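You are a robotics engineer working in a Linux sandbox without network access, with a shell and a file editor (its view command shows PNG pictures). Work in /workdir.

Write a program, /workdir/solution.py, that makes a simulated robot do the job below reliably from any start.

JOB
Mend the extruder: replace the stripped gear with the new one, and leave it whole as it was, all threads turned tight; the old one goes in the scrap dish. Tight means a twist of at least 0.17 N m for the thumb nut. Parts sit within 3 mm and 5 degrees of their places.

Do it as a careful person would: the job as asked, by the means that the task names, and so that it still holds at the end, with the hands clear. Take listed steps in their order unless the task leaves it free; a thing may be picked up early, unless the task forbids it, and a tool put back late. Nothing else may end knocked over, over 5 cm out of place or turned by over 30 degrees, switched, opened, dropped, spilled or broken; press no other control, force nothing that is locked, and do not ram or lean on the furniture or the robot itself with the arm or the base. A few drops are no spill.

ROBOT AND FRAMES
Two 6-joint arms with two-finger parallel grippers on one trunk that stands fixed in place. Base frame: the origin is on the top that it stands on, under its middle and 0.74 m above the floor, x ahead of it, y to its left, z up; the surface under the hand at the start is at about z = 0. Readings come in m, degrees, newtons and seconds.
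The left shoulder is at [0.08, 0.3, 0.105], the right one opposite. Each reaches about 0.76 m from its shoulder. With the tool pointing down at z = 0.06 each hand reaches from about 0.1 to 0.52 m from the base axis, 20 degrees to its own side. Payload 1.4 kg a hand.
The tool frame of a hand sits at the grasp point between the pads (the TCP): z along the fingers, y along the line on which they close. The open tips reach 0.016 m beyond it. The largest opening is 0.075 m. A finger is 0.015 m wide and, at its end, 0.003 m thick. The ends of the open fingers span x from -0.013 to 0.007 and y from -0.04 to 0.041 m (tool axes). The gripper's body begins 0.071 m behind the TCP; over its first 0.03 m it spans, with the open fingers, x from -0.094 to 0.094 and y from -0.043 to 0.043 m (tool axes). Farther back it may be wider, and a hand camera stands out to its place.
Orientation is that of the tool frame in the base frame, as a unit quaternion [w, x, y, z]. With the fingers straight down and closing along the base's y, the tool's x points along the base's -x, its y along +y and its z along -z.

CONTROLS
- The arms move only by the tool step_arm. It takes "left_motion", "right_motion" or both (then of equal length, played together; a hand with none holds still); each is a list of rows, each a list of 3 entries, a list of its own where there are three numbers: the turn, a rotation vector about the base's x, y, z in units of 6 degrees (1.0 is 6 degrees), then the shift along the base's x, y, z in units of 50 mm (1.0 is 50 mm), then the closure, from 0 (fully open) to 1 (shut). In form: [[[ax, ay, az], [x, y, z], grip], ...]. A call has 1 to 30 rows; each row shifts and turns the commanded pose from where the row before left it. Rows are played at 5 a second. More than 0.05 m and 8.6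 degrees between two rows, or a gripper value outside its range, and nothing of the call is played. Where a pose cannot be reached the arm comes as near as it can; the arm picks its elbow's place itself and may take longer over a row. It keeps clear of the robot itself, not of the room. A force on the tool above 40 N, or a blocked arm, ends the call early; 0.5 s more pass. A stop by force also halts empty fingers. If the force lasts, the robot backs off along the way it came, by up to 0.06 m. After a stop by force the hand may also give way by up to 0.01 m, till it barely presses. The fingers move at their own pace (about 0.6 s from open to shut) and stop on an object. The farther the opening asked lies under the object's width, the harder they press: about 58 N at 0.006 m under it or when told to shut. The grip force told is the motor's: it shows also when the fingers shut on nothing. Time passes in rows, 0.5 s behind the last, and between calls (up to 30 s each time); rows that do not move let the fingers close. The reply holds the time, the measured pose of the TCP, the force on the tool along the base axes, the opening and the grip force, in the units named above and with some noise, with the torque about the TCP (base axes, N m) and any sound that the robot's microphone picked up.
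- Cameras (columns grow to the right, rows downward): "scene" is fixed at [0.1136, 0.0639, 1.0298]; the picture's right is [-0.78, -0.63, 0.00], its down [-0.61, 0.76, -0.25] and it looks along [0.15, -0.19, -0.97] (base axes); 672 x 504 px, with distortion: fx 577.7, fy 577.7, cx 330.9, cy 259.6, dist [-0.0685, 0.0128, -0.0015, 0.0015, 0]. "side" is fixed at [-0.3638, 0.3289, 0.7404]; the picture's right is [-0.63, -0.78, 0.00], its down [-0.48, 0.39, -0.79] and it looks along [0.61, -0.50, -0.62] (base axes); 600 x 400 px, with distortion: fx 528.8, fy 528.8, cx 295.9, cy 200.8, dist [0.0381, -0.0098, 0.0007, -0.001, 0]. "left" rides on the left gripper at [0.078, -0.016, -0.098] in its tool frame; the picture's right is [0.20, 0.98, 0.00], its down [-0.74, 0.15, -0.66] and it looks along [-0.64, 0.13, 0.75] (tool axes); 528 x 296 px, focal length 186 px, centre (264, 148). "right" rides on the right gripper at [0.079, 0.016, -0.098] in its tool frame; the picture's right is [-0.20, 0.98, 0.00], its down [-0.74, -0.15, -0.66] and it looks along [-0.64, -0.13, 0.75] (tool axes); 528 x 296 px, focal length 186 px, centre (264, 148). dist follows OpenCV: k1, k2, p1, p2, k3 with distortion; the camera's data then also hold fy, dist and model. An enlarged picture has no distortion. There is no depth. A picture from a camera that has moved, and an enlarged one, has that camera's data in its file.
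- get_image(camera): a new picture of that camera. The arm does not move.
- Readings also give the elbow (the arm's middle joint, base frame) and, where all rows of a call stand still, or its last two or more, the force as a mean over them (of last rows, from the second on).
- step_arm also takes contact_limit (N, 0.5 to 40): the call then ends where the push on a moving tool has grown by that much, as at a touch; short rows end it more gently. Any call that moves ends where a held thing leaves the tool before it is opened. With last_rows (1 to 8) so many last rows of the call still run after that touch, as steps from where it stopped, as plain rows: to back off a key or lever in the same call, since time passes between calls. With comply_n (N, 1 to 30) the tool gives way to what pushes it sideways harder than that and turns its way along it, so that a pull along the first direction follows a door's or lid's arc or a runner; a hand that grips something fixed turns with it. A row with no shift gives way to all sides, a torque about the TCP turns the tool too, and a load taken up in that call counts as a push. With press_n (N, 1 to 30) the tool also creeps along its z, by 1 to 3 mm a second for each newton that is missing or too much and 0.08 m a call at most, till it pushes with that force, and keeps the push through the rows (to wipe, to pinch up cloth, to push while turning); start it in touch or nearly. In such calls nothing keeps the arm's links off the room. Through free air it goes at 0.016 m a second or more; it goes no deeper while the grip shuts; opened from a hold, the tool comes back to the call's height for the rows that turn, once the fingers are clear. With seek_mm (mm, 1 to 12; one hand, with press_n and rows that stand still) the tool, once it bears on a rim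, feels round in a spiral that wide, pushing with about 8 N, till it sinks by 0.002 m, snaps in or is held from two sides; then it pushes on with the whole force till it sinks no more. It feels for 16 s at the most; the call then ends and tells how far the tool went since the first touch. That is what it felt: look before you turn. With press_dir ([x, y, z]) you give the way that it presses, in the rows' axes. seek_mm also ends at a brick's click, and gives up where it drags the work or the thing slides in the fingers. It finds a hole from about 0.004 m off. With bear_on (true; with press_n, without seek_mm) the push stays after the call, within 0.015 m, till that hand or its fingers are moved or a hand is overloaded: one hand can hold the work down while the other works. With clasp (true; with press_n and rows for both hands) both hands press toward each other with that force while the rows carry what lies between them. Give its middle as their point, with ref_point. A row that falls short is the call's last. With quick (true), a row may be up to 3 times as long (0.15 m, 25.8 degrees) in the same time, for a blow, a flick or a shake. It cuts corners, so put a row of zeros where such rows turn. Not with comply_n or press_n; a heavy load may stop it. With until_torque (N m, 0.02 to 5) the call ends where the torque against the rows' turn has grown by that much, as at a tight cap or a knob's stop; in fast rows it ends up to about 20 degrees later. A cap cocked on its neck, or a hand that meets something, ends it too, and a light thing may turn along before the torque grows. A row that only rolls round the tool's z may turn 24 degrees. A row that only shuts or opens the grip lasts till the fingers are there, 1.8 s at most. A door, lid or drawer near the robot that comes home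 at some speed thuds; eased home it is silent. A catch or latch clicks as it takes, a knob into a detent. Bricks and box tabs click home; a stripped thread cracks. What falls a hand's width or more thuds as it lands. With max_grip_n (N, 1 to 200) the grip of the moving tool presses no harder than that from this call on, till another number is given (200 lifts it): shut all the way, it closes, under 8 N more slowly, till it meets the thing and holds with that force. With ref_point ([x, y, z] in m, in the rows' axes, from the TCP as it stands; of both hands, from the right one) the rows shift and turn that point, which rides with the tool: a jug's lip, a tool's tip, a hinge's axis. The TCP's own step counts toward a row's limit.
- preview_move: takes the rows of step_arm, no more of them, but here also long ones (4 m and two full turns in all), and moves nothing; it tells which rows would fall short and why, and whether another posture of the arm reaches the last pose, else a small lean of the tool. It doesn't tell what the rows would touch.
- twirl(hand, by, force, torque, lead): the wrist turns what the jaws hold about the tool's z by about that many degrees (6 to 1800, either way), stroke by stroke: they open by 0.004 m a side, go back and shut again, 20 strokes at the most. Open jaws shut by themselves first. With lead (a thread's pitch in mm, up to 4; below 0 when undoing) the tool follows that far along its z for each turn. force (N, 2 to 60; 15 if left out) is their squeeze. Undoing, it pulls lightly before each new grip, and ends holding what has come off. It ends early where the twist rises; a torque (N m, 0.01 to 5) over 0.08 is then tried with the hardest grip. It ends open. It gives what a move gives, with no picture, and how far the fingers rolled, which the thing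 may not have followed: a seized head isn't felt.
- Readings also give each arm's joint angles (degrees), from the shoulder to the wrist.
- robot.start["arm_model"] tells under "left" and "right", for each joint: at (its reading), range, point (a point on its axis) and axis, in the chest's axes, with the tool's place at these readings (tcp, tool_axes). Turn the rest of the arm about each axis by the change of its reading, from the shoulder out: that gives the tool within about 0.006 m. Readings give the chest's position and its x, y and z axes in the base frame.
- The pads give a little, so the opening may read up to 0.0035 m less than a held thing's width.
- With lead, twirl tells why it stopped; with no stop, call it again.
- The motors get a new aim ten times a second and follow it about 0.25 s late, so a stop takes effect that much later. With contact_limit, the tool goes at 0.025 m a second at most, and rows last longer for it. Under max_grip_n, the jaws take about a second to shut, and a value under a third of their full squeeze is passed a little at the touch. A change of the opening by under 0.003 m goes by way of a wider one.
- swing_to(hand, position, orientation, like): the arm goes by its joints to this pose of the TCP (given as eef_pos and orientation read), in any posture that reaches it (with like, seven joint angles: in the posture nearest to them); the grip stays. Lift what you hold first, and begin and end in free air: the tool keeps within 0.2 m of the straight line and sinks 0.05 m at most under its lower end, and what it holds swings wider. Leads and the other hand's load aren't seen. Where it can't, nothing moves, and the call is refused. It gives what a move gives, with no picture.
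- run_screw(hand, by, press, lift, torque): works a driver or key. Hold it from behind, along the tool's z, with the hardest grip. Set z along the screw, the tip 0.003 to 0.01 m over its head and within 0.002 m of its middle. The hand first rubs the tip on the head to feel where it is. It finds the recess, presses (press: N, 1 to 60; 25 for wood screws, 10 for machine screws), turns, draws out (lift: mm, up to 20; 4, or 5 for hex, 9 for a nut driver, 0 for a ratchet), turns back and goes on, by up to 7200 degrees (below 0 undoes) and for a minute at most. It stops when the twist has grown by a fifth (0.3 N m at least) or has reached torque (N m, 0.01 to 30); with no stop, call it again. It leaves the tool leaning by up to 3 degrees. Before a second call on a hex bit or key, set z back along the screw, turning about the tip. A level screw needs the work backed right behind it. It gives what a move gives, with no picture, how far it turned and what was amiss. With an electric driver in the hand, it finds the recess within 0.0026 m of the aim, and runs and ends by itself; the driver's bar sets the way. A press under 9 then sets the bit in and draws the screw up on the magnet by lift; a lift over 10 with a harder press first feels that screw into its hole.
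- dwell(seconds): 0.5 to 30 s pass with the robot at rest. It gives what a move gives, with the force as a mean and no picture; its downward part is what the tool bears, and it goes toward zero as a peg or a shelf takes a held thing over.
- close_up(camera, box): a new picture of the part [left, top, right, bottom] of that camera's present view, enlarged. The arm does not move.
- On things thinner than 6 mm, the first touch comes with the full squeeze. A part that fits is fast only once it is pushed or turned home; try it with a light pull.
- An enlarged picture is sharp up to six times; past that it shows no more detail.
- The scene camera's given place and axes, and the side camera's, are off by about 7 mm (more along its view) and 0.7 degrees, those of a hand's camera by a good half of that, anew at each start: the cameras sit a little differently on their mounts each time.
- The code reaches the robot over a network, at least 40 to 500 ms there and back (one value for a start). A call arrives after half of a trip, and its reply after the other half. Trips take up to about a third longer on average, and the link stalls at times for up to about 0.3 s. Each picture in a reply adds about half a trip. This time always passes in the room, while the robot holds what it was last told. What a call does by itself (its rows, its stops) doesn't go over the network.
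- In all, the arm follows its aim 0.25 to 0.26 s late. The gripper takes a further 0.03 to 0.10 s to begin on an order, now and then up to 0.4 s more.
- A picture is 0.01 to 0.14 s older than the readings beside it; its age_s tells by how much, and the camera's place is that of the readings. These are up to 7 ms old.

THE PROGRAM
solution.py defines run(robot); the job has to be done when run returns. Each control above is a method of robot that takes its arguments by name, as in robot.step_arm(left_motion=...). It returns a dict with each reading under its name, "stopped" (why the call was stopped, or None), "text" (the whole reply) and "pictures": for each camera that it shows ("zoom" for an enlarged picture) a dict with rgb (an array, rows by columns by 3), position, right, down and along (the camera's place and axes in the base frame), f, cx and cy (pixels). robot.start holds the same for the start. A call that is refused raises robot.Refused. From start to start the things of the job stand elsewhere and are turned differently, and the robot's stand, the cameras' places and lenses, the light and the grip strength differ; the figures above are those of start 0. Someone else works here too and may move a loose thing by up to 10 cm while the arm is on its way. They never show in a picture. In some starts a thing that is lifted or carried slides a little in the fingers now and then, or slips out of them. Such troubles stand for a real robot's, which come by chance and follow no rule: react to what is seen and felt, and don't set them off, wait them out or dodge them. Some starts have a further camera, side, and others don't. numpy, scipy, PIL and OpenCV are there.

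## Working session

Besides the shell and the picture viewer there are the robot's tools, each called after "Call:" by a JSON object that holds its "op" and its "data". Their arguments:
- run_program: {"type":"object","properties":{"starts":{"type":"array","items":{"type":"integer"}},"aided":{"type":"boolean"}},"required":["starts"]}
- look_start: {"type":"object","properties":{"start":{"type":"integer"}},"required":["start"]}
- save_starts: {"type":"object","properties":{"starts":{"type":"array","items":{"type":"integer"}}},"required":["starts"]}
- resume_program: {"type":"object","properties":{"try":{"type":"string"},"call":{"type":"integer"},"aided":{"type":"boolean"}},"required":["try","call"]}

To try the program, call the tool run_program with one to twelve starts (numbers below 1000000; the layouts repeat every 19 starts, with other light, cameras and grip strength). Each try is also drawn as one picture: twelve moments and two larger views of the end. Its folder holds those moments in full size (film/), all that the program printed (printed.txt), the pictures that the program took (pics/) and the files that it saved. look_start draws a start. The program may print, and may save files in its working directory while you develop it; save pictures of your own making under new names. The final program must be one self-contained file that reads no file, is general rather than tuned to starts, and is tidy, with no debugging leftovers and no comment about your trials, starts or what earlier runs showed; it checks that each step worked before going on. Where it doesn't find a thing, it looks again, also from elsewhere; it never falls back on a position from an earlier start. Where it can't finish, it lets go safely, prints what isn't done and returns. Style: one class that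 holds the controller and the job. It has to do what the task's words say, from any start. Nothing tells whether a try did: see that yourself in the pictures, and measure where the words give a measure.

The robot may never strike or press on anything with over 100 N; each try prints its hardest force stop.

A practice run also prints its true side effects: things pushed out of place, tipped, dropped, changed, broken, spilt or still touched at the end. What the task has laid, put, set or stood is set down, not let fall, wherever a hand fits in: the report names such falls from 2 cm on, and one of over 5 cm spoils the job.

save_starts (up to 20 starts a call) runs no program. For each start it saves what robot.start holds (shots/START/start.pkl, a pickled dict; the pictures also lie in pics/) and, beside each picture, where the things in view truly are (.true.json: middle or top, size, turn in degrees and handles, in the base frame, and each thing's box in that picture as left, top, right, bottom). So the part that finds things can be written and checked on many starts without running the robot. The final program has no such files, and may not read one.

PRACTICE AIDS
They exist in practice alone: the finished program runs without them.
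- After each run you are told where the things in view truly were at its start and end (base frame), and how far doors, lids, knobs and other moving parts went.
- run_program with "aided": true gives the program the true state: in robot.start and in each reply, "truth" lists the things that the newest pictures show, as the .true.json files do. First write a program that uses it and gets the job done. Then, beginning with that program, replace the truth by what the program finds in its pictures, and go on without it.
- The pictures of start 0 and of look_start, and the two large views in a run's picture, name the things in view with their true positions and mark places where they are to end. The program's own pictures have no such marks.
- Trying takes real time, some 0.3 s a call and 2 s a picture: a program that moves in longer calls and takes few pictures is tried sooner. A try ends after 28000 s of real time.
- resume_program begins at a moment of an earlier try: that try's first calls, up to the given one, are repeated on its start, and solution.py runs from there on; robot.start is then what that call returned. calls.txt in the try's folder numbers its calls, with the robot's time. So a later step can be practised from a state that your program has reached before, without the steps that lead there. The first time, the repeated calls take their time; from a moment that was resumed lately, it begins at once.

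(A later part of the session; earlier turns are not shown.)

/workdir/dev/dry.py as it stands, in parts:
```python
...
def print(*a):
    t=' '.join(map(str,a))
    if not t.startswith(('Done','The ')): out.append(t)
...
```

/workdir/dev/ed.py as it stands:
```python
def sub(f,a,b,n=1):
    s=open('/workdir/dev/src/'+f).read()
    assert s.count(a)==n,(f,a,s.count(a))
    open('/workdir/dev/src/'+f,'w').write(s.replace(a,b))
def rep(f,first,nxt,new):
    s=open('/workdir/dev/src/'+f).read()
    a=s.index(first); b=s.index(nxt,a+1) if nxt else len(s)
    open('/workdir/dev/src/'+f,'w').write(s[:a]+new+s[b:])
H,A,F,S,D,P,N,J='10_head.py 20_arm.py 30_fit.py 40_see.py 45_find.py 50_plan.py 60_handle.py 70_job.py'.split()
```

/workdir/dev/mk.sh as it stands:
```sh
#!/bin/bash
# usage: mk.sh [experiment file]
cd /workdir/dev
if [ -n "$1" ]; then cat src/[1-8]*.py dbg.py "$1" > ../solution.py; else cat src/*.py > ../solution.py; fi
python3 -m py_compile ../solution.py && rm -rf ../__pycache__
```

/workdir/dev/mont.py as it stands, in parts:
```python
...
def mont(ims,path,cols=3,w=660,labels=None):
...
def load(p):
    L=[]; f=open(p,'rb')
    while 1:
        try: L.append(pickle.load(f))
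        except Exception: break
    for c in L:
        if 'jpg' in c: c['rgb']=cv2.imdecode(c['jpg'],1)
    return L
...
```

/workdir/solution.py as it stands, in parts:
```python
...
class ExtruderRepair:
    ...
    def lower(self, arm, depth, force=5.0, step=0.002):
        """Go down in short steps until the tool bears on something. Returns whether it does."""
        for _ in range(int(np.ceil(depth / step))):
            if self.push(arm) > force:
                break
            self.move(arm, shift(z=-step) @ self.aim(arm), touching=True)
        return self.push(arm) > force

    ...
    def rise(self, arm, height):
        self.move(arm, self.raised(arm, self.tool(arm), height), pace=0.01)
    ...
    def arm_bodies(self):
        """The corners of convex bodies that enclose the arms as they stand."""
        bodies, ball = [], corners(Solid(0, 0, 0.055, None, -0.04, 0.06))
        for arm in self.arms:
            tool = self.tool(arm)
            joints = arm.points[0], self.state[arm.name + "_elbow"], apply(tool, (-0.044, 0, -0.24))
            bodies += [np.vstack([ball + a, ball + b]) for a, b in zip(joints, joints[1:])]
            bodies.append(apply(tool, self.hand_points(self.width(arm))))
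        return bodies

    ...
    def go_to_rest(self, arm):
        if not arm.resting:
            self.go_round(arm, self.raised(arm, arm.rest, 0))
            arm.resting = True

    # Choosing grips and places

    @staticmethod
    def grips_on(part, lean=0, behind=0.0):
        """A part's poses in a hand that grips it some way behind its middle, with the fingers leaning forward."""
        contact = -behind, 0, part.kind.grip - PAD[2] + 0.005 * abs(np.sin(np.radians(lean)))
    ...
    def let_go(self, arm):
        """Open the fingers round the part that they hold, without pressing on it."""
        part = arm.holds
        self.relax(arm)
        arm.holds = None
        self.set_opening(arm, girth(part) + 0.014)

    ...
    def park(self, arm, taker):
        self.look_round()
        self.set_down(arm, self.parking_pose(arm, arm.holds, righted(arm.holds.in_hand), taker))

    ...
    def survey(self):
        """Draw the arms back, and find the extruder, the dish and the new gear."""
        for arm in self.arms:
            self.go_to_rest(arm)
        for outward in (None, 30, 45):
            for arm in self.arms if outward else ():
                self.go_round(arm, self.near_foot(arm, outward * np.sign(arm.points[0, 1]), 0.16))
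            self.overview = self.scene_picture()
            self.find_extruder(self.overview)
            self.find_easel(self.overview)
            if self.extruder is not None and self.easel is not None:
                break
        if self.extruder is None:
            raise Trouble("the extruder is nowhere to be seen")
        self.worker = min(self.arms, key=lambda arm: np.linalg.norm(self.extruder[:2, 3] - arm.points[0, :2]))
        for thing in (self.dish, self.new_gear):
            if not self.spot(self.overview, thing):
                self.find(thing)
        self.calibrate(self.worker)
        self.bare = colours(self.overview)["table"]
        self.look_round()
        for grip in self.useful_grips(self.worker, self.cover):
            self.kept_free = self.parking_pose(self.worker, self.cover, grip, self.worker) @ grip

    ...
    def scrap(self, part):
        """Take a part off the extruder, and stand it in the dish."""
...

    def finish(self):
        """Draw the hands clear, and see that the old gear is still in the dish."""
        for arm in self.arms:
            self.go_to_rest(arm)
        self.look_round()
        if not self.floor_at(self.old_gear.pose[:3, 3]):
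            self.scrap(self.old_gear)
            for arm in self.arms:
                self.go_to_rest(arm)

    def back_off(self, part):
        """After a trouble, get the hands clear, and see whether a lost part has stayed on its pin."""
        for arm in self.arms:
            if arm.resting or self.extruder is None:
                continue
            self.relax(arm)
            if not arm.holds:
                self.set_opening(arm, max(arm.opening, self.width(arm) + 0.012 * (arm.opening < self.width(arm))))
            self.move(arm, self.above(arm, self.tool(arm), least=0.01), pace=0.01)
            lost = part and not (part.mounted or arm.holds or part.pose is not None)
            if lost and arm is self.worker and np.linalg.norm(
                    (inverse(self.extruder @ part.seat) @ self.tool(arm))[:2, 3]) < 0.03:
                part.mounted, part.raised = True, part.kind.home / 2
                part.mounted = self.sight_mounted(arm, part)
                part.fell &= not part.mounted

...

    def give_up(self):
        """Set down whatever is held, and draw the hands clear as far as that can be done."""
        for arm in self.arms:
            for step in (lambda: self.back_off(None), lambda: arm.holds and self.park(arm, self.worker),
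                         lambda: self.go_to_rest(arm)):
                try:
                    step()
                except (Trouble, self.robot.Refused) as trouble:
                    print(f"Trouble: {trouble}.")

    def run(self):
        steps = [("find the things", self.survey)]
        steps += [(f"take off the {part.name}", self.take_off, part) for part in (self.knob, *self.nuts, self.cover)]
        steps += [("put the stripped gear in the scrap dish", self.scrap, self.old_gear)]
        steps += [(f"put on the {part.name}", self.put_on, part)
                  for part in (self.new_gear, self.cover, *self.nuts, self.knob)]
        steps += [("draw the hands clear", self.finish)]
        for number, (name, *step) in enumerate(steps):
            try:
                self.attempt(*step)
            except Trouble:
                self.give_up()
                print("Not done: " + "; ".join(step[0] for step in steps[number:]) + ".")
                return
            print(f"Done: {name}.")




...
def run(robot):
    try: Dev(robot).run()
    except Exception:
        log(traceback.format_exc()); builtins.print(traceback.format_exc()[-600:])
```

```bash
cd /workdir/dev; cat > /tmp/e.py <<'EOF'
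import sys; sys.path.insert(0,'/workdir/dev')
from ed import *
rep(J,'    def finish(self):','    def back_off(','''    def draw_clear(self):
        for arm in self.arms:
            self.go_to_rest(arm)

    def finish(self):
        """Draw the hands clear, and see that the old gear is still in the dish."""
        self.draw_clear()
        self.scrap(self.old_gear)
        self.draw_clear()

''')
sub(J,'''        """Draw the arms back, and find the extruder, the dish and the new gear."""
        for arm in self.arms:
            self.go_to_rest(arm)
''','''        """Draw the arms back, and find the extruder, the dish and the new gear."""
        self.draw_clear()
''')
sub(J,'''    def draw_clear(self):
        for arm in self.arms:
            self.go_to_rest(arm)

''','')
sub(P,'''            arm.resting = True

''','''            arm.resting = True

    def draw_clear(self):
        for arm in self.arms:
            self.go_to_rest(arm)

''')
sub(D,'''        for arm in self.arms:
            self.go_to_rest(arm)
''','''        self.draw_clear()
''')
rep(J,'    def give_up(self):','    def run(self):','''    def give_up(self):
        """Set down whatever is held, at a free place or else straight below, and draw the hands clear."""
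        troubles = Trouble, self.robot.Refused
        with suppress(*troubles):
            self.back_off(None)
        for arm in self.arms:
            with suppress(*troubles):
                if arm.holds:
                    self.park(arm, self.worker)
            with suppress(*troubles):
                if arm.holds and self.lower(arm, 0.2):
                    self.let_go(arm)
                    self.rise(arm, 0.03)
        for arm in self.arms:
            with suppress(*troubles):
                self.go_to_rest(arm)

''')
EOF
python3 /tmp/e.py; ./mk.sh; python3 -m pyflakes ../solution.py 2>&1 | head; python3 - <<'EOF'
import ast,re,collections
s=open('/workdir/solution.py').read(); t=ast.parse(s)
names=collections.Counter(re.findall(r'[A-Za-z_]\w*',s))
defs=[n.name for n in ast.walk(t) if isinstance(n,(ast.FunctionDef,ast.ClassDef))]
for n in t.body:
    if isinstance(n,ast.Assign):
        defs+=[x.id for tg in n.targets for x in ast.walk(tg) if isinstance(x,ast.Name)]
    if isinstance(n,(ast.Import,ast.ImportFrom)): defs+=[a.asname or a.name for a in n.names]
print('unused',[d for d in defs if names[d]<2])
for f in ast.walk(t):
    if isinstance(f,ast.FunctionDef):
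        used={x.id for x in ast.walk(f) if isinstance(x,ast.Name) and isinstance(x.ctx,ast.Load)}
        st={x.id for x in ast.walk(f) if isinstance(x,ast.Name) and isinstance(x.ctx,ast.Store)}|{a.arg for a in f.args.args}
        u=[x for x in st-used if x!='_']
        if u: print(f.name,u)
print(len(s.split('\n')),max(map(len,s.split('\n'))), re.findall(r'.*\b(?:trial|debug|TODO|open\()\b.*',s))
EOF
tail -30 ../solution.py; cat dry.py | head -40
```

```text
python3.13: No module named pyflakes
unused ['__init__']
1918 120 []
            with suppress(*troubles):
                if arm.holds:
                    self.park(arm, self.worker)
            with suppress(*troubles):
                if arm.holds and self.lower(arm, 0.2):
                    self.let_go(arm)
                    self.rise(arm, 0.03)
        for arm in self.arms:
            with suppress(*troubles):
                self.go_to_rest(arm)

    def run(self):
        steps = [("find the things", self.survey)]
        steps += [(f"take off the {part.name}", self.take_off, part) for part in (self.knob, *self.nuts, self.cover)]
        steps += [("put the stripped gear in the scrap dish", self.scrap, self.old_gear)]
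        steps += [(f"put on the {part.name}", self.put_on, part)
                  for part in (self.new_gear, self.cover, *self.nuts, self.knob)]
        steps += [("draw the hands clear", self.finish)]
        for number, (name, *step) in enumerate(steps):
            try:
                self.attempt(*step)
            except Trouble:
                self.give_up()
                print("Not done: " + "; ".join(step[0] for step in steps[number:]) + ".")
                return
            print(f"Done: {name}.")


def run(robot):
    ExtruderRepair(robot).run()
from drylib import *
out=[]
def print(*a):
    t=' '.join(map(str,a))
    if not t.startswith(('Done','The ')): out.append(t)
import builtins,t9; t9.print=print
for n in (map(int,sys.argv[1:]) if sys.argv[1:] else range(19)):
    j=Dry(n); t=time.time(); out.clear()
    try: j.run()
    except SystemError: pass
    except Exception: traceback.print_exc()
    builtins.print(n,out,f'{j.rows/5:.0f}s calls{j.calls} cpu{time.time()-t:.0f} room{min(j.minroom)*1000:.0f}',list(j.down.values()),[p.lean for p in j.parts],' '.join(dict.fromkeys(j.notes)),flush=True)
```

Call:
{"op": "run_program", "data": {"starts": [500,501,502,503,504,505,506,507,508,509,510,511]}}

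```text
start 500: the program ran to its end; ended at 980 s after 582 calls; force stops 0; side effects: none; picture: runs/033_start500/film.png
truly, at the start (base frame, m): new gear middle [0.139, 0.011, 0.01], turned 18.0 degrees; extruder cover middle [0.235, 0.13, 0.087], turned -90.0 degrees; thumb nut middle [0.235, 0.186, 0.099], turned -90.0 degrees; thumb nut middle [0.235, 0.074, 0.099], turned -90.0 degrees; feed knob middle [0.235, 0.139, 0.103], turned -90.0 degrees; stripped gear middle [0.235, 0.115, 0.069], turned -90.0 degrees; scrap top [0.159, -0.107, 0.004], turned 70.0 degrees; leaflet middle [0.456, 0.146, 0.133], turned -90.0 degrees; filament spool middle [0.615, -0.41, 0.033], turned 144.0 degrees; scrap dish middle [0.159, -0.107, 0.013], turned 70.0 degrees
truly, at the end (base frame, m): new gear middle [0.235, 0.115, 0.069], turned 15.0 degrees; extruder cover middle [0.235, 0.131, 0.087], turned -90.0 degrees; thumb nut middle [0.235, 0.186, 0.099], turned -63.0 degrees; thumb nut middle [0.235, 0.074, 0.099], turned -90.0 degrees; feed knob middle [0.235, 0.139, 0.103], turned -89.0 degrees; stripped gear middle [0.158, -0.107, 0.014], turned -110.0 degrees; scrap top [0.159, -0.107, 0.004], turned 70.0 degrees; leaflet middle [0.456, 0.146, 0.133], turned -90.0 degrees; scrap dish middle [0.159, -0.107, 0.013], turned 70.0 degrees; filament spool middle [0.615, -0.41, 0.033], turned 144.0 degrees
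Done: find the things.
Done: take off the feed knob.
Done: take off the first thumb nut.
Done: take off the second thumb nut.
Done: take off the cover.
Done: put the stripped gear in the scrap dish.
Done: put on the new gear.
Done: put on the cover.
The first thumb nut is tight, at 0.42 N m on the wrist.
Done: put on the first thumb nut.
The second thumb nut is tight, at 0.42 N m on the wrist.
Done: put on the second thumb nut.
Done: put on the feed knob.
Done: draw the hands clear.

start 501: the program ran to its end; ended at 1034 s after 619 calls; force stops 0; side effects: none; picture: runs/033_start501/film.png
truly, at the start (base frame, m): new gear middle [0.306, 0.131, 0.01], turned -167.0 degrees; extruder cover middle [0.235, 0.13, 0.087], turned -90.0 degrees; thumb nut middle [0.235, 0.186, 0.099], turned -90.0 degrees; thumb nut middle [0.235, 0.074, 0.099], turned -90.0 degrees; feed knob middle [0.235, 0.139, 0.103], turned -90.0 degrees; scrap top [0.234, -0.065, 0.004], turned 178.0 degrees; filament spool middle [0.615, -0.41, 0.033], turned 144.0 degrees; leaflet middle [0.5, 0.032, 0.133], turned -94.0 degrees; scrap dish middle [0.234, -0.065, 0.013], turned 178.0 degrees; stock carton middle [0.615, 0.65, 0.055], turned -95.0 degrees
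truly, at the end (base frame, m): new gear middle [0.235, 0.115, 0.069], turned 75.0 degrees; extruder cover middle [0.235, 0.131, 0.087], turned -90.0 degrees; thumb nut middle [0.235, 0.186, 0.099], turned -68.0 degrees; thumb nut middle [0.235, 0.074, 0.099], turned -76.0 degrees; feed knob middle [0.235, 0.139, 0.103], turned -60.0 degrees; stripped gear middle [0.238, -0.065, 0.014], turned -91.0 degrees; scrap top [0.234, -0.065, 0.004], turned 178.0 degrees; scrap dish middle [0.234, -0.065, 0.013], turned 178.0 degrees; filament spool middle [0.615, -0.41, 0.033], turned 144.0 degrees; leaflet middle [0.5, 0.032, 0.133], turned -94.0 degrees
Done: find the things.
Done: take off the feed knob.
Done: take off the first thumb nut.
Done: take off the second thumb nut.
Done: take off the cover.
Done: put the stripped gear in the scrap dish.
Done: put on the new gear.
Done: put on the cover.
The first thumb nut is tight, at 0.41 N m on the wrist.
Done: put on the first thumb nut.
The second thumb nut is tight, at 0.42 N m on the wrist.
Done: put on the second thumb nut.
Trouble: the feed knob slipped out of the fingers.
Trouble: the feed knob slipped out of the fingers.
Done: put on the feed knob.
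Done: draw the hands clear.

start 502: the program ran to its end; ended at 1099 s after 608 calls; force stops 0; side effects: none; picture: runs/033_start502/film.png
truly, at the start (base frame, m): new gear middle [0.271, -0.034, 0.01], turned 140.0 degrees; extruder cover middle [0.235, 0.13, 0.087], turned -90.0 degrees; thumb nut middle [0.235, 0.186, 0.099], turned -90.0 degrees; thumb nut middle [0.235, 0.074, 0.099], turned -90.0 degrees; feed knob middle [0.235, 0.139, 0.103], turned -90.0 degrees; stripped gear middle [0.235, 0.115, 0.069], turned -90.0 degrees; scrap top [0.245, -0.17, 0.004], turned -90.0 degrees; scrap dish middle [0.245, -0.17, 0.013], turned -90.0 degrees; filament spool middle [0.615, -0.41, 0.033], turned 144.0 degrees; leaflet middle [0.424, -0.002, 0.133], turned -90.0 degrees; stock carton middle [0.615, 0.65, 0.055], turned -95.0 degrees
truly, at the end (base frame, m): new gear middle [0.235, 0.115, 0.069], turned 152.0 degrees; extruder cover middle [0.235, 0.13, 0.087], turned -90.0 degrees; thumb nut middle [0.235, 0.186, 0.099], turned -82.0 degrees; thumb nut middle [0.235, 0.074, 0.099], turned -70.0 degrees; feed knob middle [0.235, 0.139, 0.103], turned -89.0 degrees; stripped gear middle [0.249, -0.17, 0.014], turned -40.0 degrees; scrap top [0.245, -0.17, 0.004], turned -90.0 degrees; scrap dish middle [0.245, -0.17, 0.013], turned -90.0 degrees; filament spool middle [0.615, -0.41, 0.033], turned 144.0 degrees; leaflet middle [0.424, -0.002, 0.133], turned -90.0 degrees
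Done: find the things.
Done: take off the feed knob.
Done: take off the first thumb nut.
Done: take off the second thumb nut.
Done: take off the cover.
Done: put the stripped gear in the scrap dish.
Done: put on the new gear.
Done: put on the cover.
The first thumb nut is tight, at 0.45 N m on the wrist.
Done: put on the first thumb nut.
The second thumb nut is tight, at 0.45 N m on the wrist.
Done: put on the second thumb nut.
Done: put on the feed knob.
Done: draw the hands clear.

start 503: the program ran to its end; ended at 1167 s after 634 calls; force stops 0; side effects: none; picture: runs/033_start503/film.png
truly, at the start (base frame, m): new gear middle [0.187, -0.084, 0.01], turned 141.0 degrees; extruder cover middle [0.235, 0.08, 0.087], turned -90.0 degrees; thumb nut middle [0.235, 0.136, 0.099], turned -90.0 degrees; thumb nut middle [0.235, 0.024, 0.099], turned -90.0 degrees; feed knob middle [0.235, 0.089, 0.103], turned -90.0 degrees; stripped gear middle [0.235, 0.065, 0.069], turned -90.0 degrees; scrap top [0.245, -0.22, 0.004], turned -90.0 degrees; scrap dish middle [0.245, -0.22, 0.013], turned -90.0 degrees; leaflet middle [0.489, -0.051, 0.133], turned -84.0 degrees; filament spool middle [0.615, -0.46, 0.033], turned 144.0 degrees; stock carton middle [0.615, 0.6, 0.055], turned -95.0 degrees
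truly, at the end (base frame, m): new gear middle [0.235, 0.065, 0.069], turned 121.0 degrees; extruder cover middle [0.235, 0.081, 0.087], turned -90.0 degrees; thumb nut middle [0.235, 0.136, 0.099], turned -75.0 degrees; thumb nut middle [0.235, 0.024, 0.099], turned -84.0 degrees; feed knob middle [0.235, 0.089, 0.103], turned -92.0 degrees; stripped gear middle [0.251, -0.225, 0.014], turned -120.0 degrees; scrap top [0.245, -0.22, 0.004], turned -90.0 degrees; scrap dish middle [0.245, -0.22, 0.013], turned -90.0 degrees; leaflet middle [0.489, -0.051, 0.133], turned -84.0 degrees; filament spool middle [0.615, -0.46, 0.033], turned 144.0 degrees
Done: find the things.
Done: take off the feed knob.
Done: take off the first thumb nut.
Done: take off the second thumb nut.
Done: take off the cover.
Trouble: no clear way leads the right hand to [ 0.14  -0.     0.047].
Done: put the stripped gear in the scrap dish.
Done: put on the new gear.
Done: put on the cover.
The first thumb nut is tight, at 0.43 N m on the wrist.
Done: put on the first thumb nut.
The second thumb nut is tight, at 0.47 N m on the wrist.
Done: put on the second thumb nut.
Done: put on the feed knob.
Done: draw the hands clear.

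start 504: the program ran to its end; ended at 1432 s after 657 calls; force stops 0; side effects: none; picture: runs/033_start504/film.png
truly, at the start (base frame, m): new gear middle [0.328, -0.034, 0.01], turned 149.0 degrees; extruder cover middle [0.235, 0.03, 0.087], turned -90.0 degrees; thumb nut middle [0.235, 0.086, 0.099], turned -90.0 degrees; thumb nut middle [0.235, -0.026, 0.099], turned -90.0 degrees; feed knob middle [0.235, 0.039, 0.103], turned -90.0 degrees; stripped gear middle [0.235, 0.015, 0.069], turned -90.0 degrees; scrap top [0.245, -0.27, 0.004], turned -90.0 degrees; scrap dish middle [0.245, -0.27, 0.013], turned -90.0 degrees; leaflet middle [0.561, -0.045, 0.133], turned -83.0 degrees; filament spool middle [0.615, -0.51, 0.033], turned 144.0 degrees; stock carton middle [0.615, 0.55, 0.055], turned -95.0 degrees
truly, at the end (base frame, m): new gear middle [0.235, 0.015, 0.069], turned 98.0 degrees; extruder cover middle [0.234, 0.031, 0.087], turned -90.0 degrees; thumb nut middle [0.235, 0.086, 0.099], turned -75.0 degrees; thumb nut middle [0.235, -0.026, 0.099], turned -79.0 degrees; feed knob middle [0.235, 0.039, 0.103], turned -90.0 degrees; stripped gear middle [0.248, -0.269, 0.014], turned -60.0 degrees; scrap top [0.245, -0.27, 0.004], turned -90.0 degrees; scrap dish middle [0.245, -0.27, 0.013], turned -90.0 degrees; stock carton middle [0.615, 0.55, 0.055], turned -95.0 degrees; filament spool middle [0.615, -0.51, 0.033], turned 144.0 degrees; leaflet middle [0.561, -0.045, 0.133], turned -83.0 degrees
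Done: find the things.
Done: take off the feed knob.
Done: take off the first thumb nut.
Done: take off the second thumb nut.
Done: take off the cover.
Trouble: no clear way leads the right hand to [0.14  0.001 0.047].
Done: put the stripped gear in the scrap dish.
Done: put on the new gear.
Done: put on the cover.
The first thumb nut is tight, at 0.43 N m on the wrist.
Done: put on the first thumb nut.
The second thumb nut is tight, at 0.42 N m on the wrist.
Done: put on the second thumb nut.
Done: put on the feed knob.
Done: draw the hands clear.

start 505: the program ran to its end; ended at 1305 s after 736 calls; force stops 0; side effects: none; picture: runs/033_start505/film.png
truly, at the start (base frame, m): new gear middle [0.205, -0.206, 0.01], turned -119.0 degrees; extruder cover middle [0.235, 0.03, 0.087], turned -90.0 degrees; thumb nut middle [0.235, 0.086, 0.099], turned -90.0 degrees; thumb nut middle [0.235, -0.026, 0.099], turned -90.0 degrees; feed knob middle [0.235, 0.039, 0.103], turned -90.0 degrees; stripped gear middle [0.235, 0.015, 0.069], turned -90.0 degrees; scrap top [0.313, -0.094, 0.004], turned 70.0 degrees; scrap dish middle [0.313, -0.094, 0.013], turned 70.0 degrees; leaflet middle [0.528, 0.02, 0.133], turned -84.0 degrees; filament spool middle [0.615, -0.51, 0.033], turned 144.0 degrees; stock carton middle [0.615, 0.55, 0.055], turned -95.0 degrees
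truly, at the end (base frame, m): new gear middle [0.235, 0.015, 0.069], turned -127.0 degrees; extruder cover middle [0.235, 0.03, 0.087], turned -90.0 degrees; thumb nut middle [0.235, 0.086, 0.099], turned 32.0 degrees; thumb nut middle [0.235, -0.026, 0.099], turned -81.0 degrees; feed knob middle [0.235, 0.039, 0.103], turned -90.0 degrees; stripped gear middle [0.317, -0.095, 0.014], turned -150.0 degrees; scrap top [0.313, -0.094, 0.004], turned 71.0 degrees; scrap dish middle [0.313, -0.094, 0.013], turned 71.0 degrees; stock carton middle [0.615, 0.55, 0.055], turned -95.0 degrees; filament spool middle [0.615, -0.51, 0.033], turned 144.0 degrees; leaflet middle [0.528, 0.02, 0.133], turned -84.0 degrees
Done: find the things.
Done: take off the feed knob.
Trouble: the first thumb nut slipped out of the fingers.
Done: take off the first thumb nut.
Done: take off the second thumb nut.
Done: take off the cover.
Done: put the stripped gear in the scrap dish.
Done: put on the new gear.
Done: put on the cover.
The first thumb nut is tight, at 0.43 N m on the wrist.
Done: put on the first thumb nut.
The second thumb nut is tight, at 0.40 N m on the wrist.
Done: put on the second thumb nut.
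Done: put on the feed knob.
Done: draw the hands clear.

start 506: the program ran to its end; ended at 985 s after 587 calls; force stops 0; side effects: none; picture: runs/033_start506/film.png
truly, at the start (base frame, m): new gear middle [0.251, -0.07, 0.01], turned 38.0 degrees; extruder cover middle [0.235, 0.13, 0.087], turned -90.0 degrees; thumb nut middle [0.235, 0.186, 0.099], turned -90.0 degrees; thumb nut middle [0.235, 0.074, 0.099], turned -90.0 degrees; feed knob middle [0.235, 0.139, 0.103], turned -90.0 degrees; stripped gear middle [0.235, 0.115, 0.069], turned -90.0 degrees; scrap top [0.139, -0.069, 0.004], turned 66.0 degrees; leaflet middle [0.528, 0.133, 0.133], turned -107.0 degrees; filament spool middle [0.615, -0.41, 0.033], turned 144.0 degrees; scrap dish middle [0.139, -0.069, 0.013], turned 66.0 degrees; stock carton middle [0.615, 0.65, 0.055], turned -95.0 degrees
truly, at the end (base frame, m): new gear middle [0.235, 0.115, 0.069], turned 9.0 degrees; extruder cover middle [0.235, 0.13, 0.087], turned -91.0 degrees; thumb nut middle [0.235, 0.186, 0.099], turned -69.0 degrees; thumb nut middle [0.235, 0.074, 0.099], turned -92.0 degrees; feed knob middle [0.235, 0.139, 0.103], turned -89.0 degrees; stripped gear middle [0.142, -0.069, 0.014], turned -113.0 degrees; scrap top [0.139, -0.069, 0.004], turned 66.0 degrees; leaflet middle [0.528, 0.133, 0.133], turned -107.0 degrees; scrap dish middle [0.139, -0.069, 0.013], turned 66.0 degrees; filament spool middle [0.615, -0.41, 0.033], turned 144.0 degrees
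Done: find the things.
Done: take off the feed knob.
Done: take off the first thumb nut.
Done: take off the second thumb nut.
Done: take off the cover.
Done: put the stripped gear in the scrap dish.
Done: put on the new gear.
Done: put on the cover.
The first thumb nut is tight, at 0.44 N m on the wrist.
Done: put on the first thumb nut.
The second thumb nut is tight, at 0.46 N m on the wrist.
Done: put on the second thumb nut.
Done: put on the feed knob.
Done: draw the hands clear.

start 507: the program ran to its end; ended at 1048 s after 611 calls; force stops 0; side effects: none; picture: runs/033_start507/film.png
truly, at the start (base frame, m): new gear middle [0.351, 0.094, 0.01], turned -64.0 degrees; extruder cover middle [0.235, 0.03, 0.087], turned -90.0 degrees; thumb nut middle [0.235, 0.086, 0.099], turned -90.0 degrees; thumb nut middle [0.235, -0.026, 0.099], turned -90.0 degrees; feed knob middle [0.235, 0.039, 0.103], turned -90.0 degrees; stripped gear middle [0.235, 0.015, 0.069], turned -90.0 degrees; scrap top [0.164, -0.103, 0.004], turned -123.0 degrees; leaflet middle [0.549, -0.098, 0.133], turned -103.0 degrees; filament spool middle [0.615, -0.51, 0.033], turned 144.0 degrees; scrap dish middle [0.164, -0.103, 0.013], turned -123.0 degrees; stock carton middle [0.615, 0.55, 0.055], turned -95.0 degrees
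truly, at the end (base frame, m): new gear middle [0.235, 0.015, 0.069], turned -95.0 degrees; extruder cover middle [0.235, 0.031, 0.087], turned -90.0 degrees; thumb nut middle [0.235, 0.086, 0.099], turned -6.0 degrees; thumb nut middle [0.235, -0.026, 0.099], turned -100.0 degrees; feed knob middle [0.235, 0.039, 0.103], turned -90.0 degrees; stripped gear middle [0.169, -0.104, 0.014], turned -32.0 degrees; scrap top [0.164, -0.103, 0.004], turned -123.0 degrees; scrap dish middle [0.164, -0.103, 0.013], turned -123.0 degrees; leaflet middle [0.549, -0.098, 0.133], turned -103.0 degrees; filament spool middle [0.615, -0.51, 0.033], turned 144.0 degrees; stock carton middle [0.615, 0.55, 0.055], turned -95.0 degrees
Done: find the things.
Done: take off the feed knob.
Done: take off the first thumb nut.
Done: take off the second thumb nut.
Done: take off the cover.
Done: put the stripped gear in the scrap dish.
Trouble: the new gear is not where it was.
Done: put on the new gear.
Done: put on the cover.
Trouble: the first thumb nut slipped out of the fingers.
The first thumb nut is tight, at 0.43 N m on the wrist.
Done: put on the first thumb nut.
The second thumb nut is tight, at 0.43 N m on the wrist.
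Done: put on the second thumb nut.
Done: put on the feed knob.
Done: draw the hands clear.

start 508: the program ran to its end; ended at 1200 s after 604 calls; force stops 0; side effects: none; picture: runs/033_start508/film.png
truly, at the start (base frame, m): new gear middle [0.242, -0.016, 0.01], turned 174.0 degrees; extruder cover middle [0.235, 0.13, 0.087], turned -90.0 degrees; thumb nut middle [0.235, 0.186, 0.099], turned -90.0 degrees; thumb nut middle [0.235, 0.074, 0.099], turned -90.0 degrees; feed knob middle [0.235, 0.139, 0.103], turned -90.0 degrees; stripped gear middle [0.235, 0.115, 0.069], turned -90.0 degrees; scrap top [0.245, -0.17, 0.004], turned -90.0 degrees; leaflet middle [0.463, 0.202, 0.133], turned -97.0 degrees; scrap dish middle [0.245, -0.17, 0.013], turned -90.0 degrees; filament spool middle [0.615, -0.41, 0.033], turned 144.0 degrees
truly, at the end (base frame, m): new gear middle [0.235, 0.115, 0.069], turned 132.0 degrees; extruder cover middle [0.234, 0.131, 0.087], turned -90.0 degrees; thumb nut middle [0.235, 0.186, 0.099], turned -74.0 degrees; thumb nut middle [0.235, 0.074, 0.099], turned -108.0 degrees; feed knob middle [0.235, 0.139, 0.103], turned -92.0 degrees; stripped gear middle [0.245, -0.154, 0.014], turned -180.0 degrees; scrap top [0.245, -0.17, 0.004], turned -90.0 degrees; scrap dish middle [0.245, -0.17, 0.013], turned -90.0 degrees; leaflet middle [0.463, 0.202, 0.133], turned -97.0 degrees; filament spool middle [0.615, -0.41, 0.033], turned 144.0 degrees
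Done: find the things.
Done: take off the feed knob.
Done: take off the first thumb nut.
Done: take off the second thumb nut.
Done: take off the cover.
Done: put the stripped gear in the scrap dish.
Done: put on the new gear.
Done: put on the cover.
The first thumb nut is tight, at 0.43 N m on the wrist.
Done: put on the first thumb nut.
The second thumb nut is tight, at 0.47 N m on the wrist.
Done: put on the second thumb nut.
Done: put on the feed knob.
Done: draw the hands clear.

start 509: the program ran to its end; ended at 1130 s after 576 calls; force stops 0; side effects: none; picture: runs/033_start509/film.png
truly, at the start (base frame, m): new gear middle [0.145, 0.122, 0.01], turned 130.0 degrees; extruder cover middle [0.235, 0.03, 0.087], turned -90.0 degrees; thumb nut middle [0.235, 0.086, 0.099], turned -90.0 degrees; thumb nut middle [0.235, -0.026, 0.099], turned -90.0 degrees; feed knob middle [0.235, 0.039, 0.103], turned -90.0 degrees; stripped gear middle [0.235, 0.015, 0.069], turned -90.0 degrees; scrap top [0.131, -0.1, 0.004], turned -87.0 degrees; leaflet middle [0.463, 0.063, 0.133], turned -76.0 degrees; filament spool middle [0.615, -0.51, 0.033], turned 144.0 degrees; scrap dish middle [0.131, -0.1, 0.013], turned -87.0 degrees; stock carton middle [0.615, 0.55, 0.055], turned -95.0 degrees
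truly, at the end (base frame, m): new gear middle [0.235, 0.015, 0.069], turned 32.0 degrees; extruder cover middle [0.235, 0.03, 0.087], turned -91.0 degrees; thumb nut middle [0.235, 0.086, 0.099], turned -76.0 degrees; thumb nut middle [0.235, -0.026, 0.099], turned -64.0 degrees; feed knob middle [0.235, 0.039, 0.103], turned -90.0 degrees; stripped gear middle [0.136, -0.098, 0.014], turned -88.0 degrees; scrap top [0.131, -0.1, 0.004], turned -87.0 degrees; scrap dish middle [0.131, -0.1, 0.013], turned -87.0 degrees; leaflet middle [0.463, 0.063, 0.133], turned -76.0 degrees; stock carton middle [0.615, 0.55, 0.055], turned -95.0 degrees; filament spool middle [0.615, -0.51, 0.033], turned 144.0 degrees
Done: find the things.
Done: take off the feed knob.
Done: take off the first thumb nut.
Done: take off the second thumb nut.
Done: take off the cover.
Done: put the stripped gear in the scrap dish.
Trouble: the new gear is not where it was.
Done: put on the new gear.
Done: put on the cover.
The first thumb nut is tight, at 0.41 N m on the wrist.
Done: put on the first thumb nut.
The second thumb nut is tight, at 0.43 N m on the wrist.
Done: put on the second thumb nut.
Done: put on the feed knob.
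Done: draw the hands clear.

start 510: the program ran to its end; ended at 1281 s after 721 calls; force stops 0; side effects: none; picture: runs/033_start510/film.png
truly, at the start (base frame, m): new gear middle [0.314, 0.117, 0.01], turned 17.0 degrees; extruder cover middle [0.185, 0.13, 0.087], turned -90.0 degrees; thumb nut middle [0.185, 0.186, 0.099], turned -90.0 degrees; thumb nut middle [0.185, 0.074, 0.099], turned -90.0 degrees; feed knob middle [0.185, 0.139, 0.103], turned -90.0 degrees; stripped gear middle [0.185, 0.115, 0.069], turned -90.0 degrees; scrap top [0.102, 0.087, 0.004], turned -92.0 degrees; filament spool middle [0.565, -0.41, 0.033], turned 144.0 degrees; leaflet middle [0.503, 0.137, 0.133], turned -74.0 degrees; scrap dish middle [0.102, 0.087, 0.013], turned -92.0 degrees; stock carton middle [0.565, 0.65, 0.055], turned -95.0 degrees
truly, at the end (base frame, m): new gear middle [0.185, 0.115, 0.069], turned -35.0 degrees; extruder cover middle [0.185, 0.129, 0.087], turned -90.0 degrees; thumb nut middle [0.185, 0.186, 0.099], turned -87.0 degrees; thumb nut middle [0.185, 0.074, 0.099], turned -88.0 degrees; feed knob middle [0.185, 0.139, 0.103], turned -89.0 degrees; stripped gear middle [0.104, 0.107, 0.014], turned 169.0 degrees; scrap top [0.103, 0.087, 0.004], turned -92.0 degrees; leaflet middle [0.503, 0.137, 0.133], turned -74.0 degrees; filament spool middle [0.565, -0.41, 0.033], turned 144.0 degrees; scrap dish middle [0.103, 0.087, 0.013], turned -92.0 degrees; stock carton middle [0.565, 0.65, 0.055], turned -95.0 degrees
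Done: find the things.
Done: take off the feed knob.
Done: take off the first thumb nut.
Done: take off the second thumb nut.
Done: take off the cover.
Done: put the stripped gear in the scrap dish.
Done: put on the new gear.
Done: put on the cover.
The first thumb nut is tight, at 0.41 N m on the wrist.
Done: put on the first thumb nut.
The second thumb nut is tight, at 0.45 N m on the wrist.
Done: put on the second thumb nut.
Done: put on the feed knob.
Done: draw the hands clear.

start 511: the program ran to its end; ended at 1096 s after 572 calls; force stops 0; side effects: none; picture: runs/033_start511/film.png
truly, at the start (base frame, m): new gear middle [0.26, 0.038, 0.01], turned -15.0 degrees; extruder cover middle [0.329, 0.209, 0.087], turned -135.0 degrees; thumb nut middle [0.368, 0.248, 0.099], turned -135.0 degrees; thumb nut middle [0.289, 0.169, 0.099], turned -135.0 degrees; feed knob middle [0.335, 0.215, 0.103], turned -135.0 degrees; stripped gear middle [0.318, 0.198, 0.069], turned -135.0 degrees; scrap top [0.103, 0.093, 0.004], turned -38.0 degrees; filament spool middle [0.216, -0.442, 0.033], turned 99.0 degrees; leaflet middle [0.56, -0.031, 0.133], turned -147.0 degrees; scrap dish middle [0.103, 0.093, 0.013], turned -38.0 degrees
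truly, at the end (base frame, m): new gear middle [0.318, 0.198, 0.069], turned 92.0 degrees; extruder cover middle [0.329, 0.209, 0.087], turned -135.0 degrees; thumb nut middle [0.368, 0.248, 0.099], turned -116.0 degrees; thumb nut middle [0.289, 0.169, 0.099], turned 40.0 degrees; feed knob middle [0.335, 0.215, 0.103], turned -135.0 degrees; stripped gear middle [0.105, 0.094, 0.014], turned 131.0 degrees; scrap top [0.102, 0.093, 0.004], turned -39.0 degrees; filament spool middle [0.216, -0.442, 0.033], turned 99.0 degrees; scrap dish middle [0.102, 0.093, 0.013], turned -39.0 degrees; leaflet middle [0.56, -0.031, 0.133], turned -147.0 degrees
Done: find the things.
Done: take off the feed knob.
Done: take off the first thumb nut.
Done: take off the second thumb nut.
Done: take off the cover.
Done: put the stripped gear in the scrap dish.
Trouble: the new gear is not where it was.
Done: put on the new gear.
Done: put on the cover.
The first thumb nut is tight, at 0.43 N m on the wrist.
Done: put on the first thumb nut.
The second thumb nut is tight, at 0.41 N m on the wrist.
Done: put on the second thumb nut.
Done: put on the feed knob.
Done: draw the hands clear.
```

```bash
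cd /workdir; ls runs/033_start501/pics | grep png | head -14 | tr '\n' ' '; echo; ls runs/033_start501/pics | grep png | tail -30 | tr '\n' ' '; python3 - <<'EOF'
import sys,glob,cv2; sys.path.insert(0,'/workdir/dev')
from mont import mont
f=sorted(glob.glob('/workdir/runs/033_start501/pics/*.png'),key=lambda p:int(p.split('/')[-1].split('_')[0]))
g=f[9:15]+f[-18:]
mont([cv2.imread(x) for x in g],'/tmp/m1.png',4,470,[x.split('/')[-1] for x in g])
EOF
python3 -c "
import json
for t in json.load(open('/workdir/shots/0/pics/000_scene.true.json'))['things']:
    if t['name'] in('feed knob','thumb nut','new gear'): print(t)"
```

```text
000_left.png 000_right.png 000_scene.png 000_side.png 004_zoom.png 005_zoom.png 007_zoom.png 010_zoom.png 012_zoom.png 015_zoom.png 016_zoom.png 018_zoom.png 021_zoom.png 023_zoom.png 
598_zoom.png 603_zoom.png 605_zoom.png 606_zoom.png 607_zoom.png 610_zoom.png 613_zoom.png 616_zoom.png 619_zoom.png 624_zoom.png 626_zoom.png 627_zoom.png 628_zoom.png 630_zoom.png 632_zoom.png 635_zoom.png 639_zoom.png 641_zoom.png 642_zoom.png 645_zoom.png 646_zoom.png 648_zoom.png 649_zoom.png 652_zoom.png 653_zoom.png 665_zoom.png 666_zoom.png 671_zoom.png 672_zoom.png 674_zoom.png {'name': 'new gear', 'centre': [0.113, -0.08, 0.01], 'size': [0.036, 0.036, 0.02], 'yaw': -165.0, 'tilt': 0, 'foot_top_z': [0.0, 0.02], 'box': [370, 334, 391, 356]}
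{'name': 'thumb nut', 'centre': [0.235, 0.086, 0.099], 'size': [0.025, 0.025, 0.014], 'yaw': -90.0, 'tilt': 0, 'foot_top_z': [0.092, 0.106], 'box': [253, 363, 270, 379]}
{'name': 'thumb nut', 'centre': [0.235, -0.026, 0.099], 'size': [0.025, 0.025, 0.014], 'yaw': -90.0, 'tilt': 0, 'foot_top_z': [0.092, 0.106], 'box': [298, 309, 314, 325]}
{'name': 'feed knob', 'centre': [0.235, 0.039, 0.103], 'size': [0.025, 0.025, 0.018], 'yaw': -90.0, 'tilt': 0, 'foot_top_z': [0.094, 0.112], 'box': [272, 339, 289, 356]}
```

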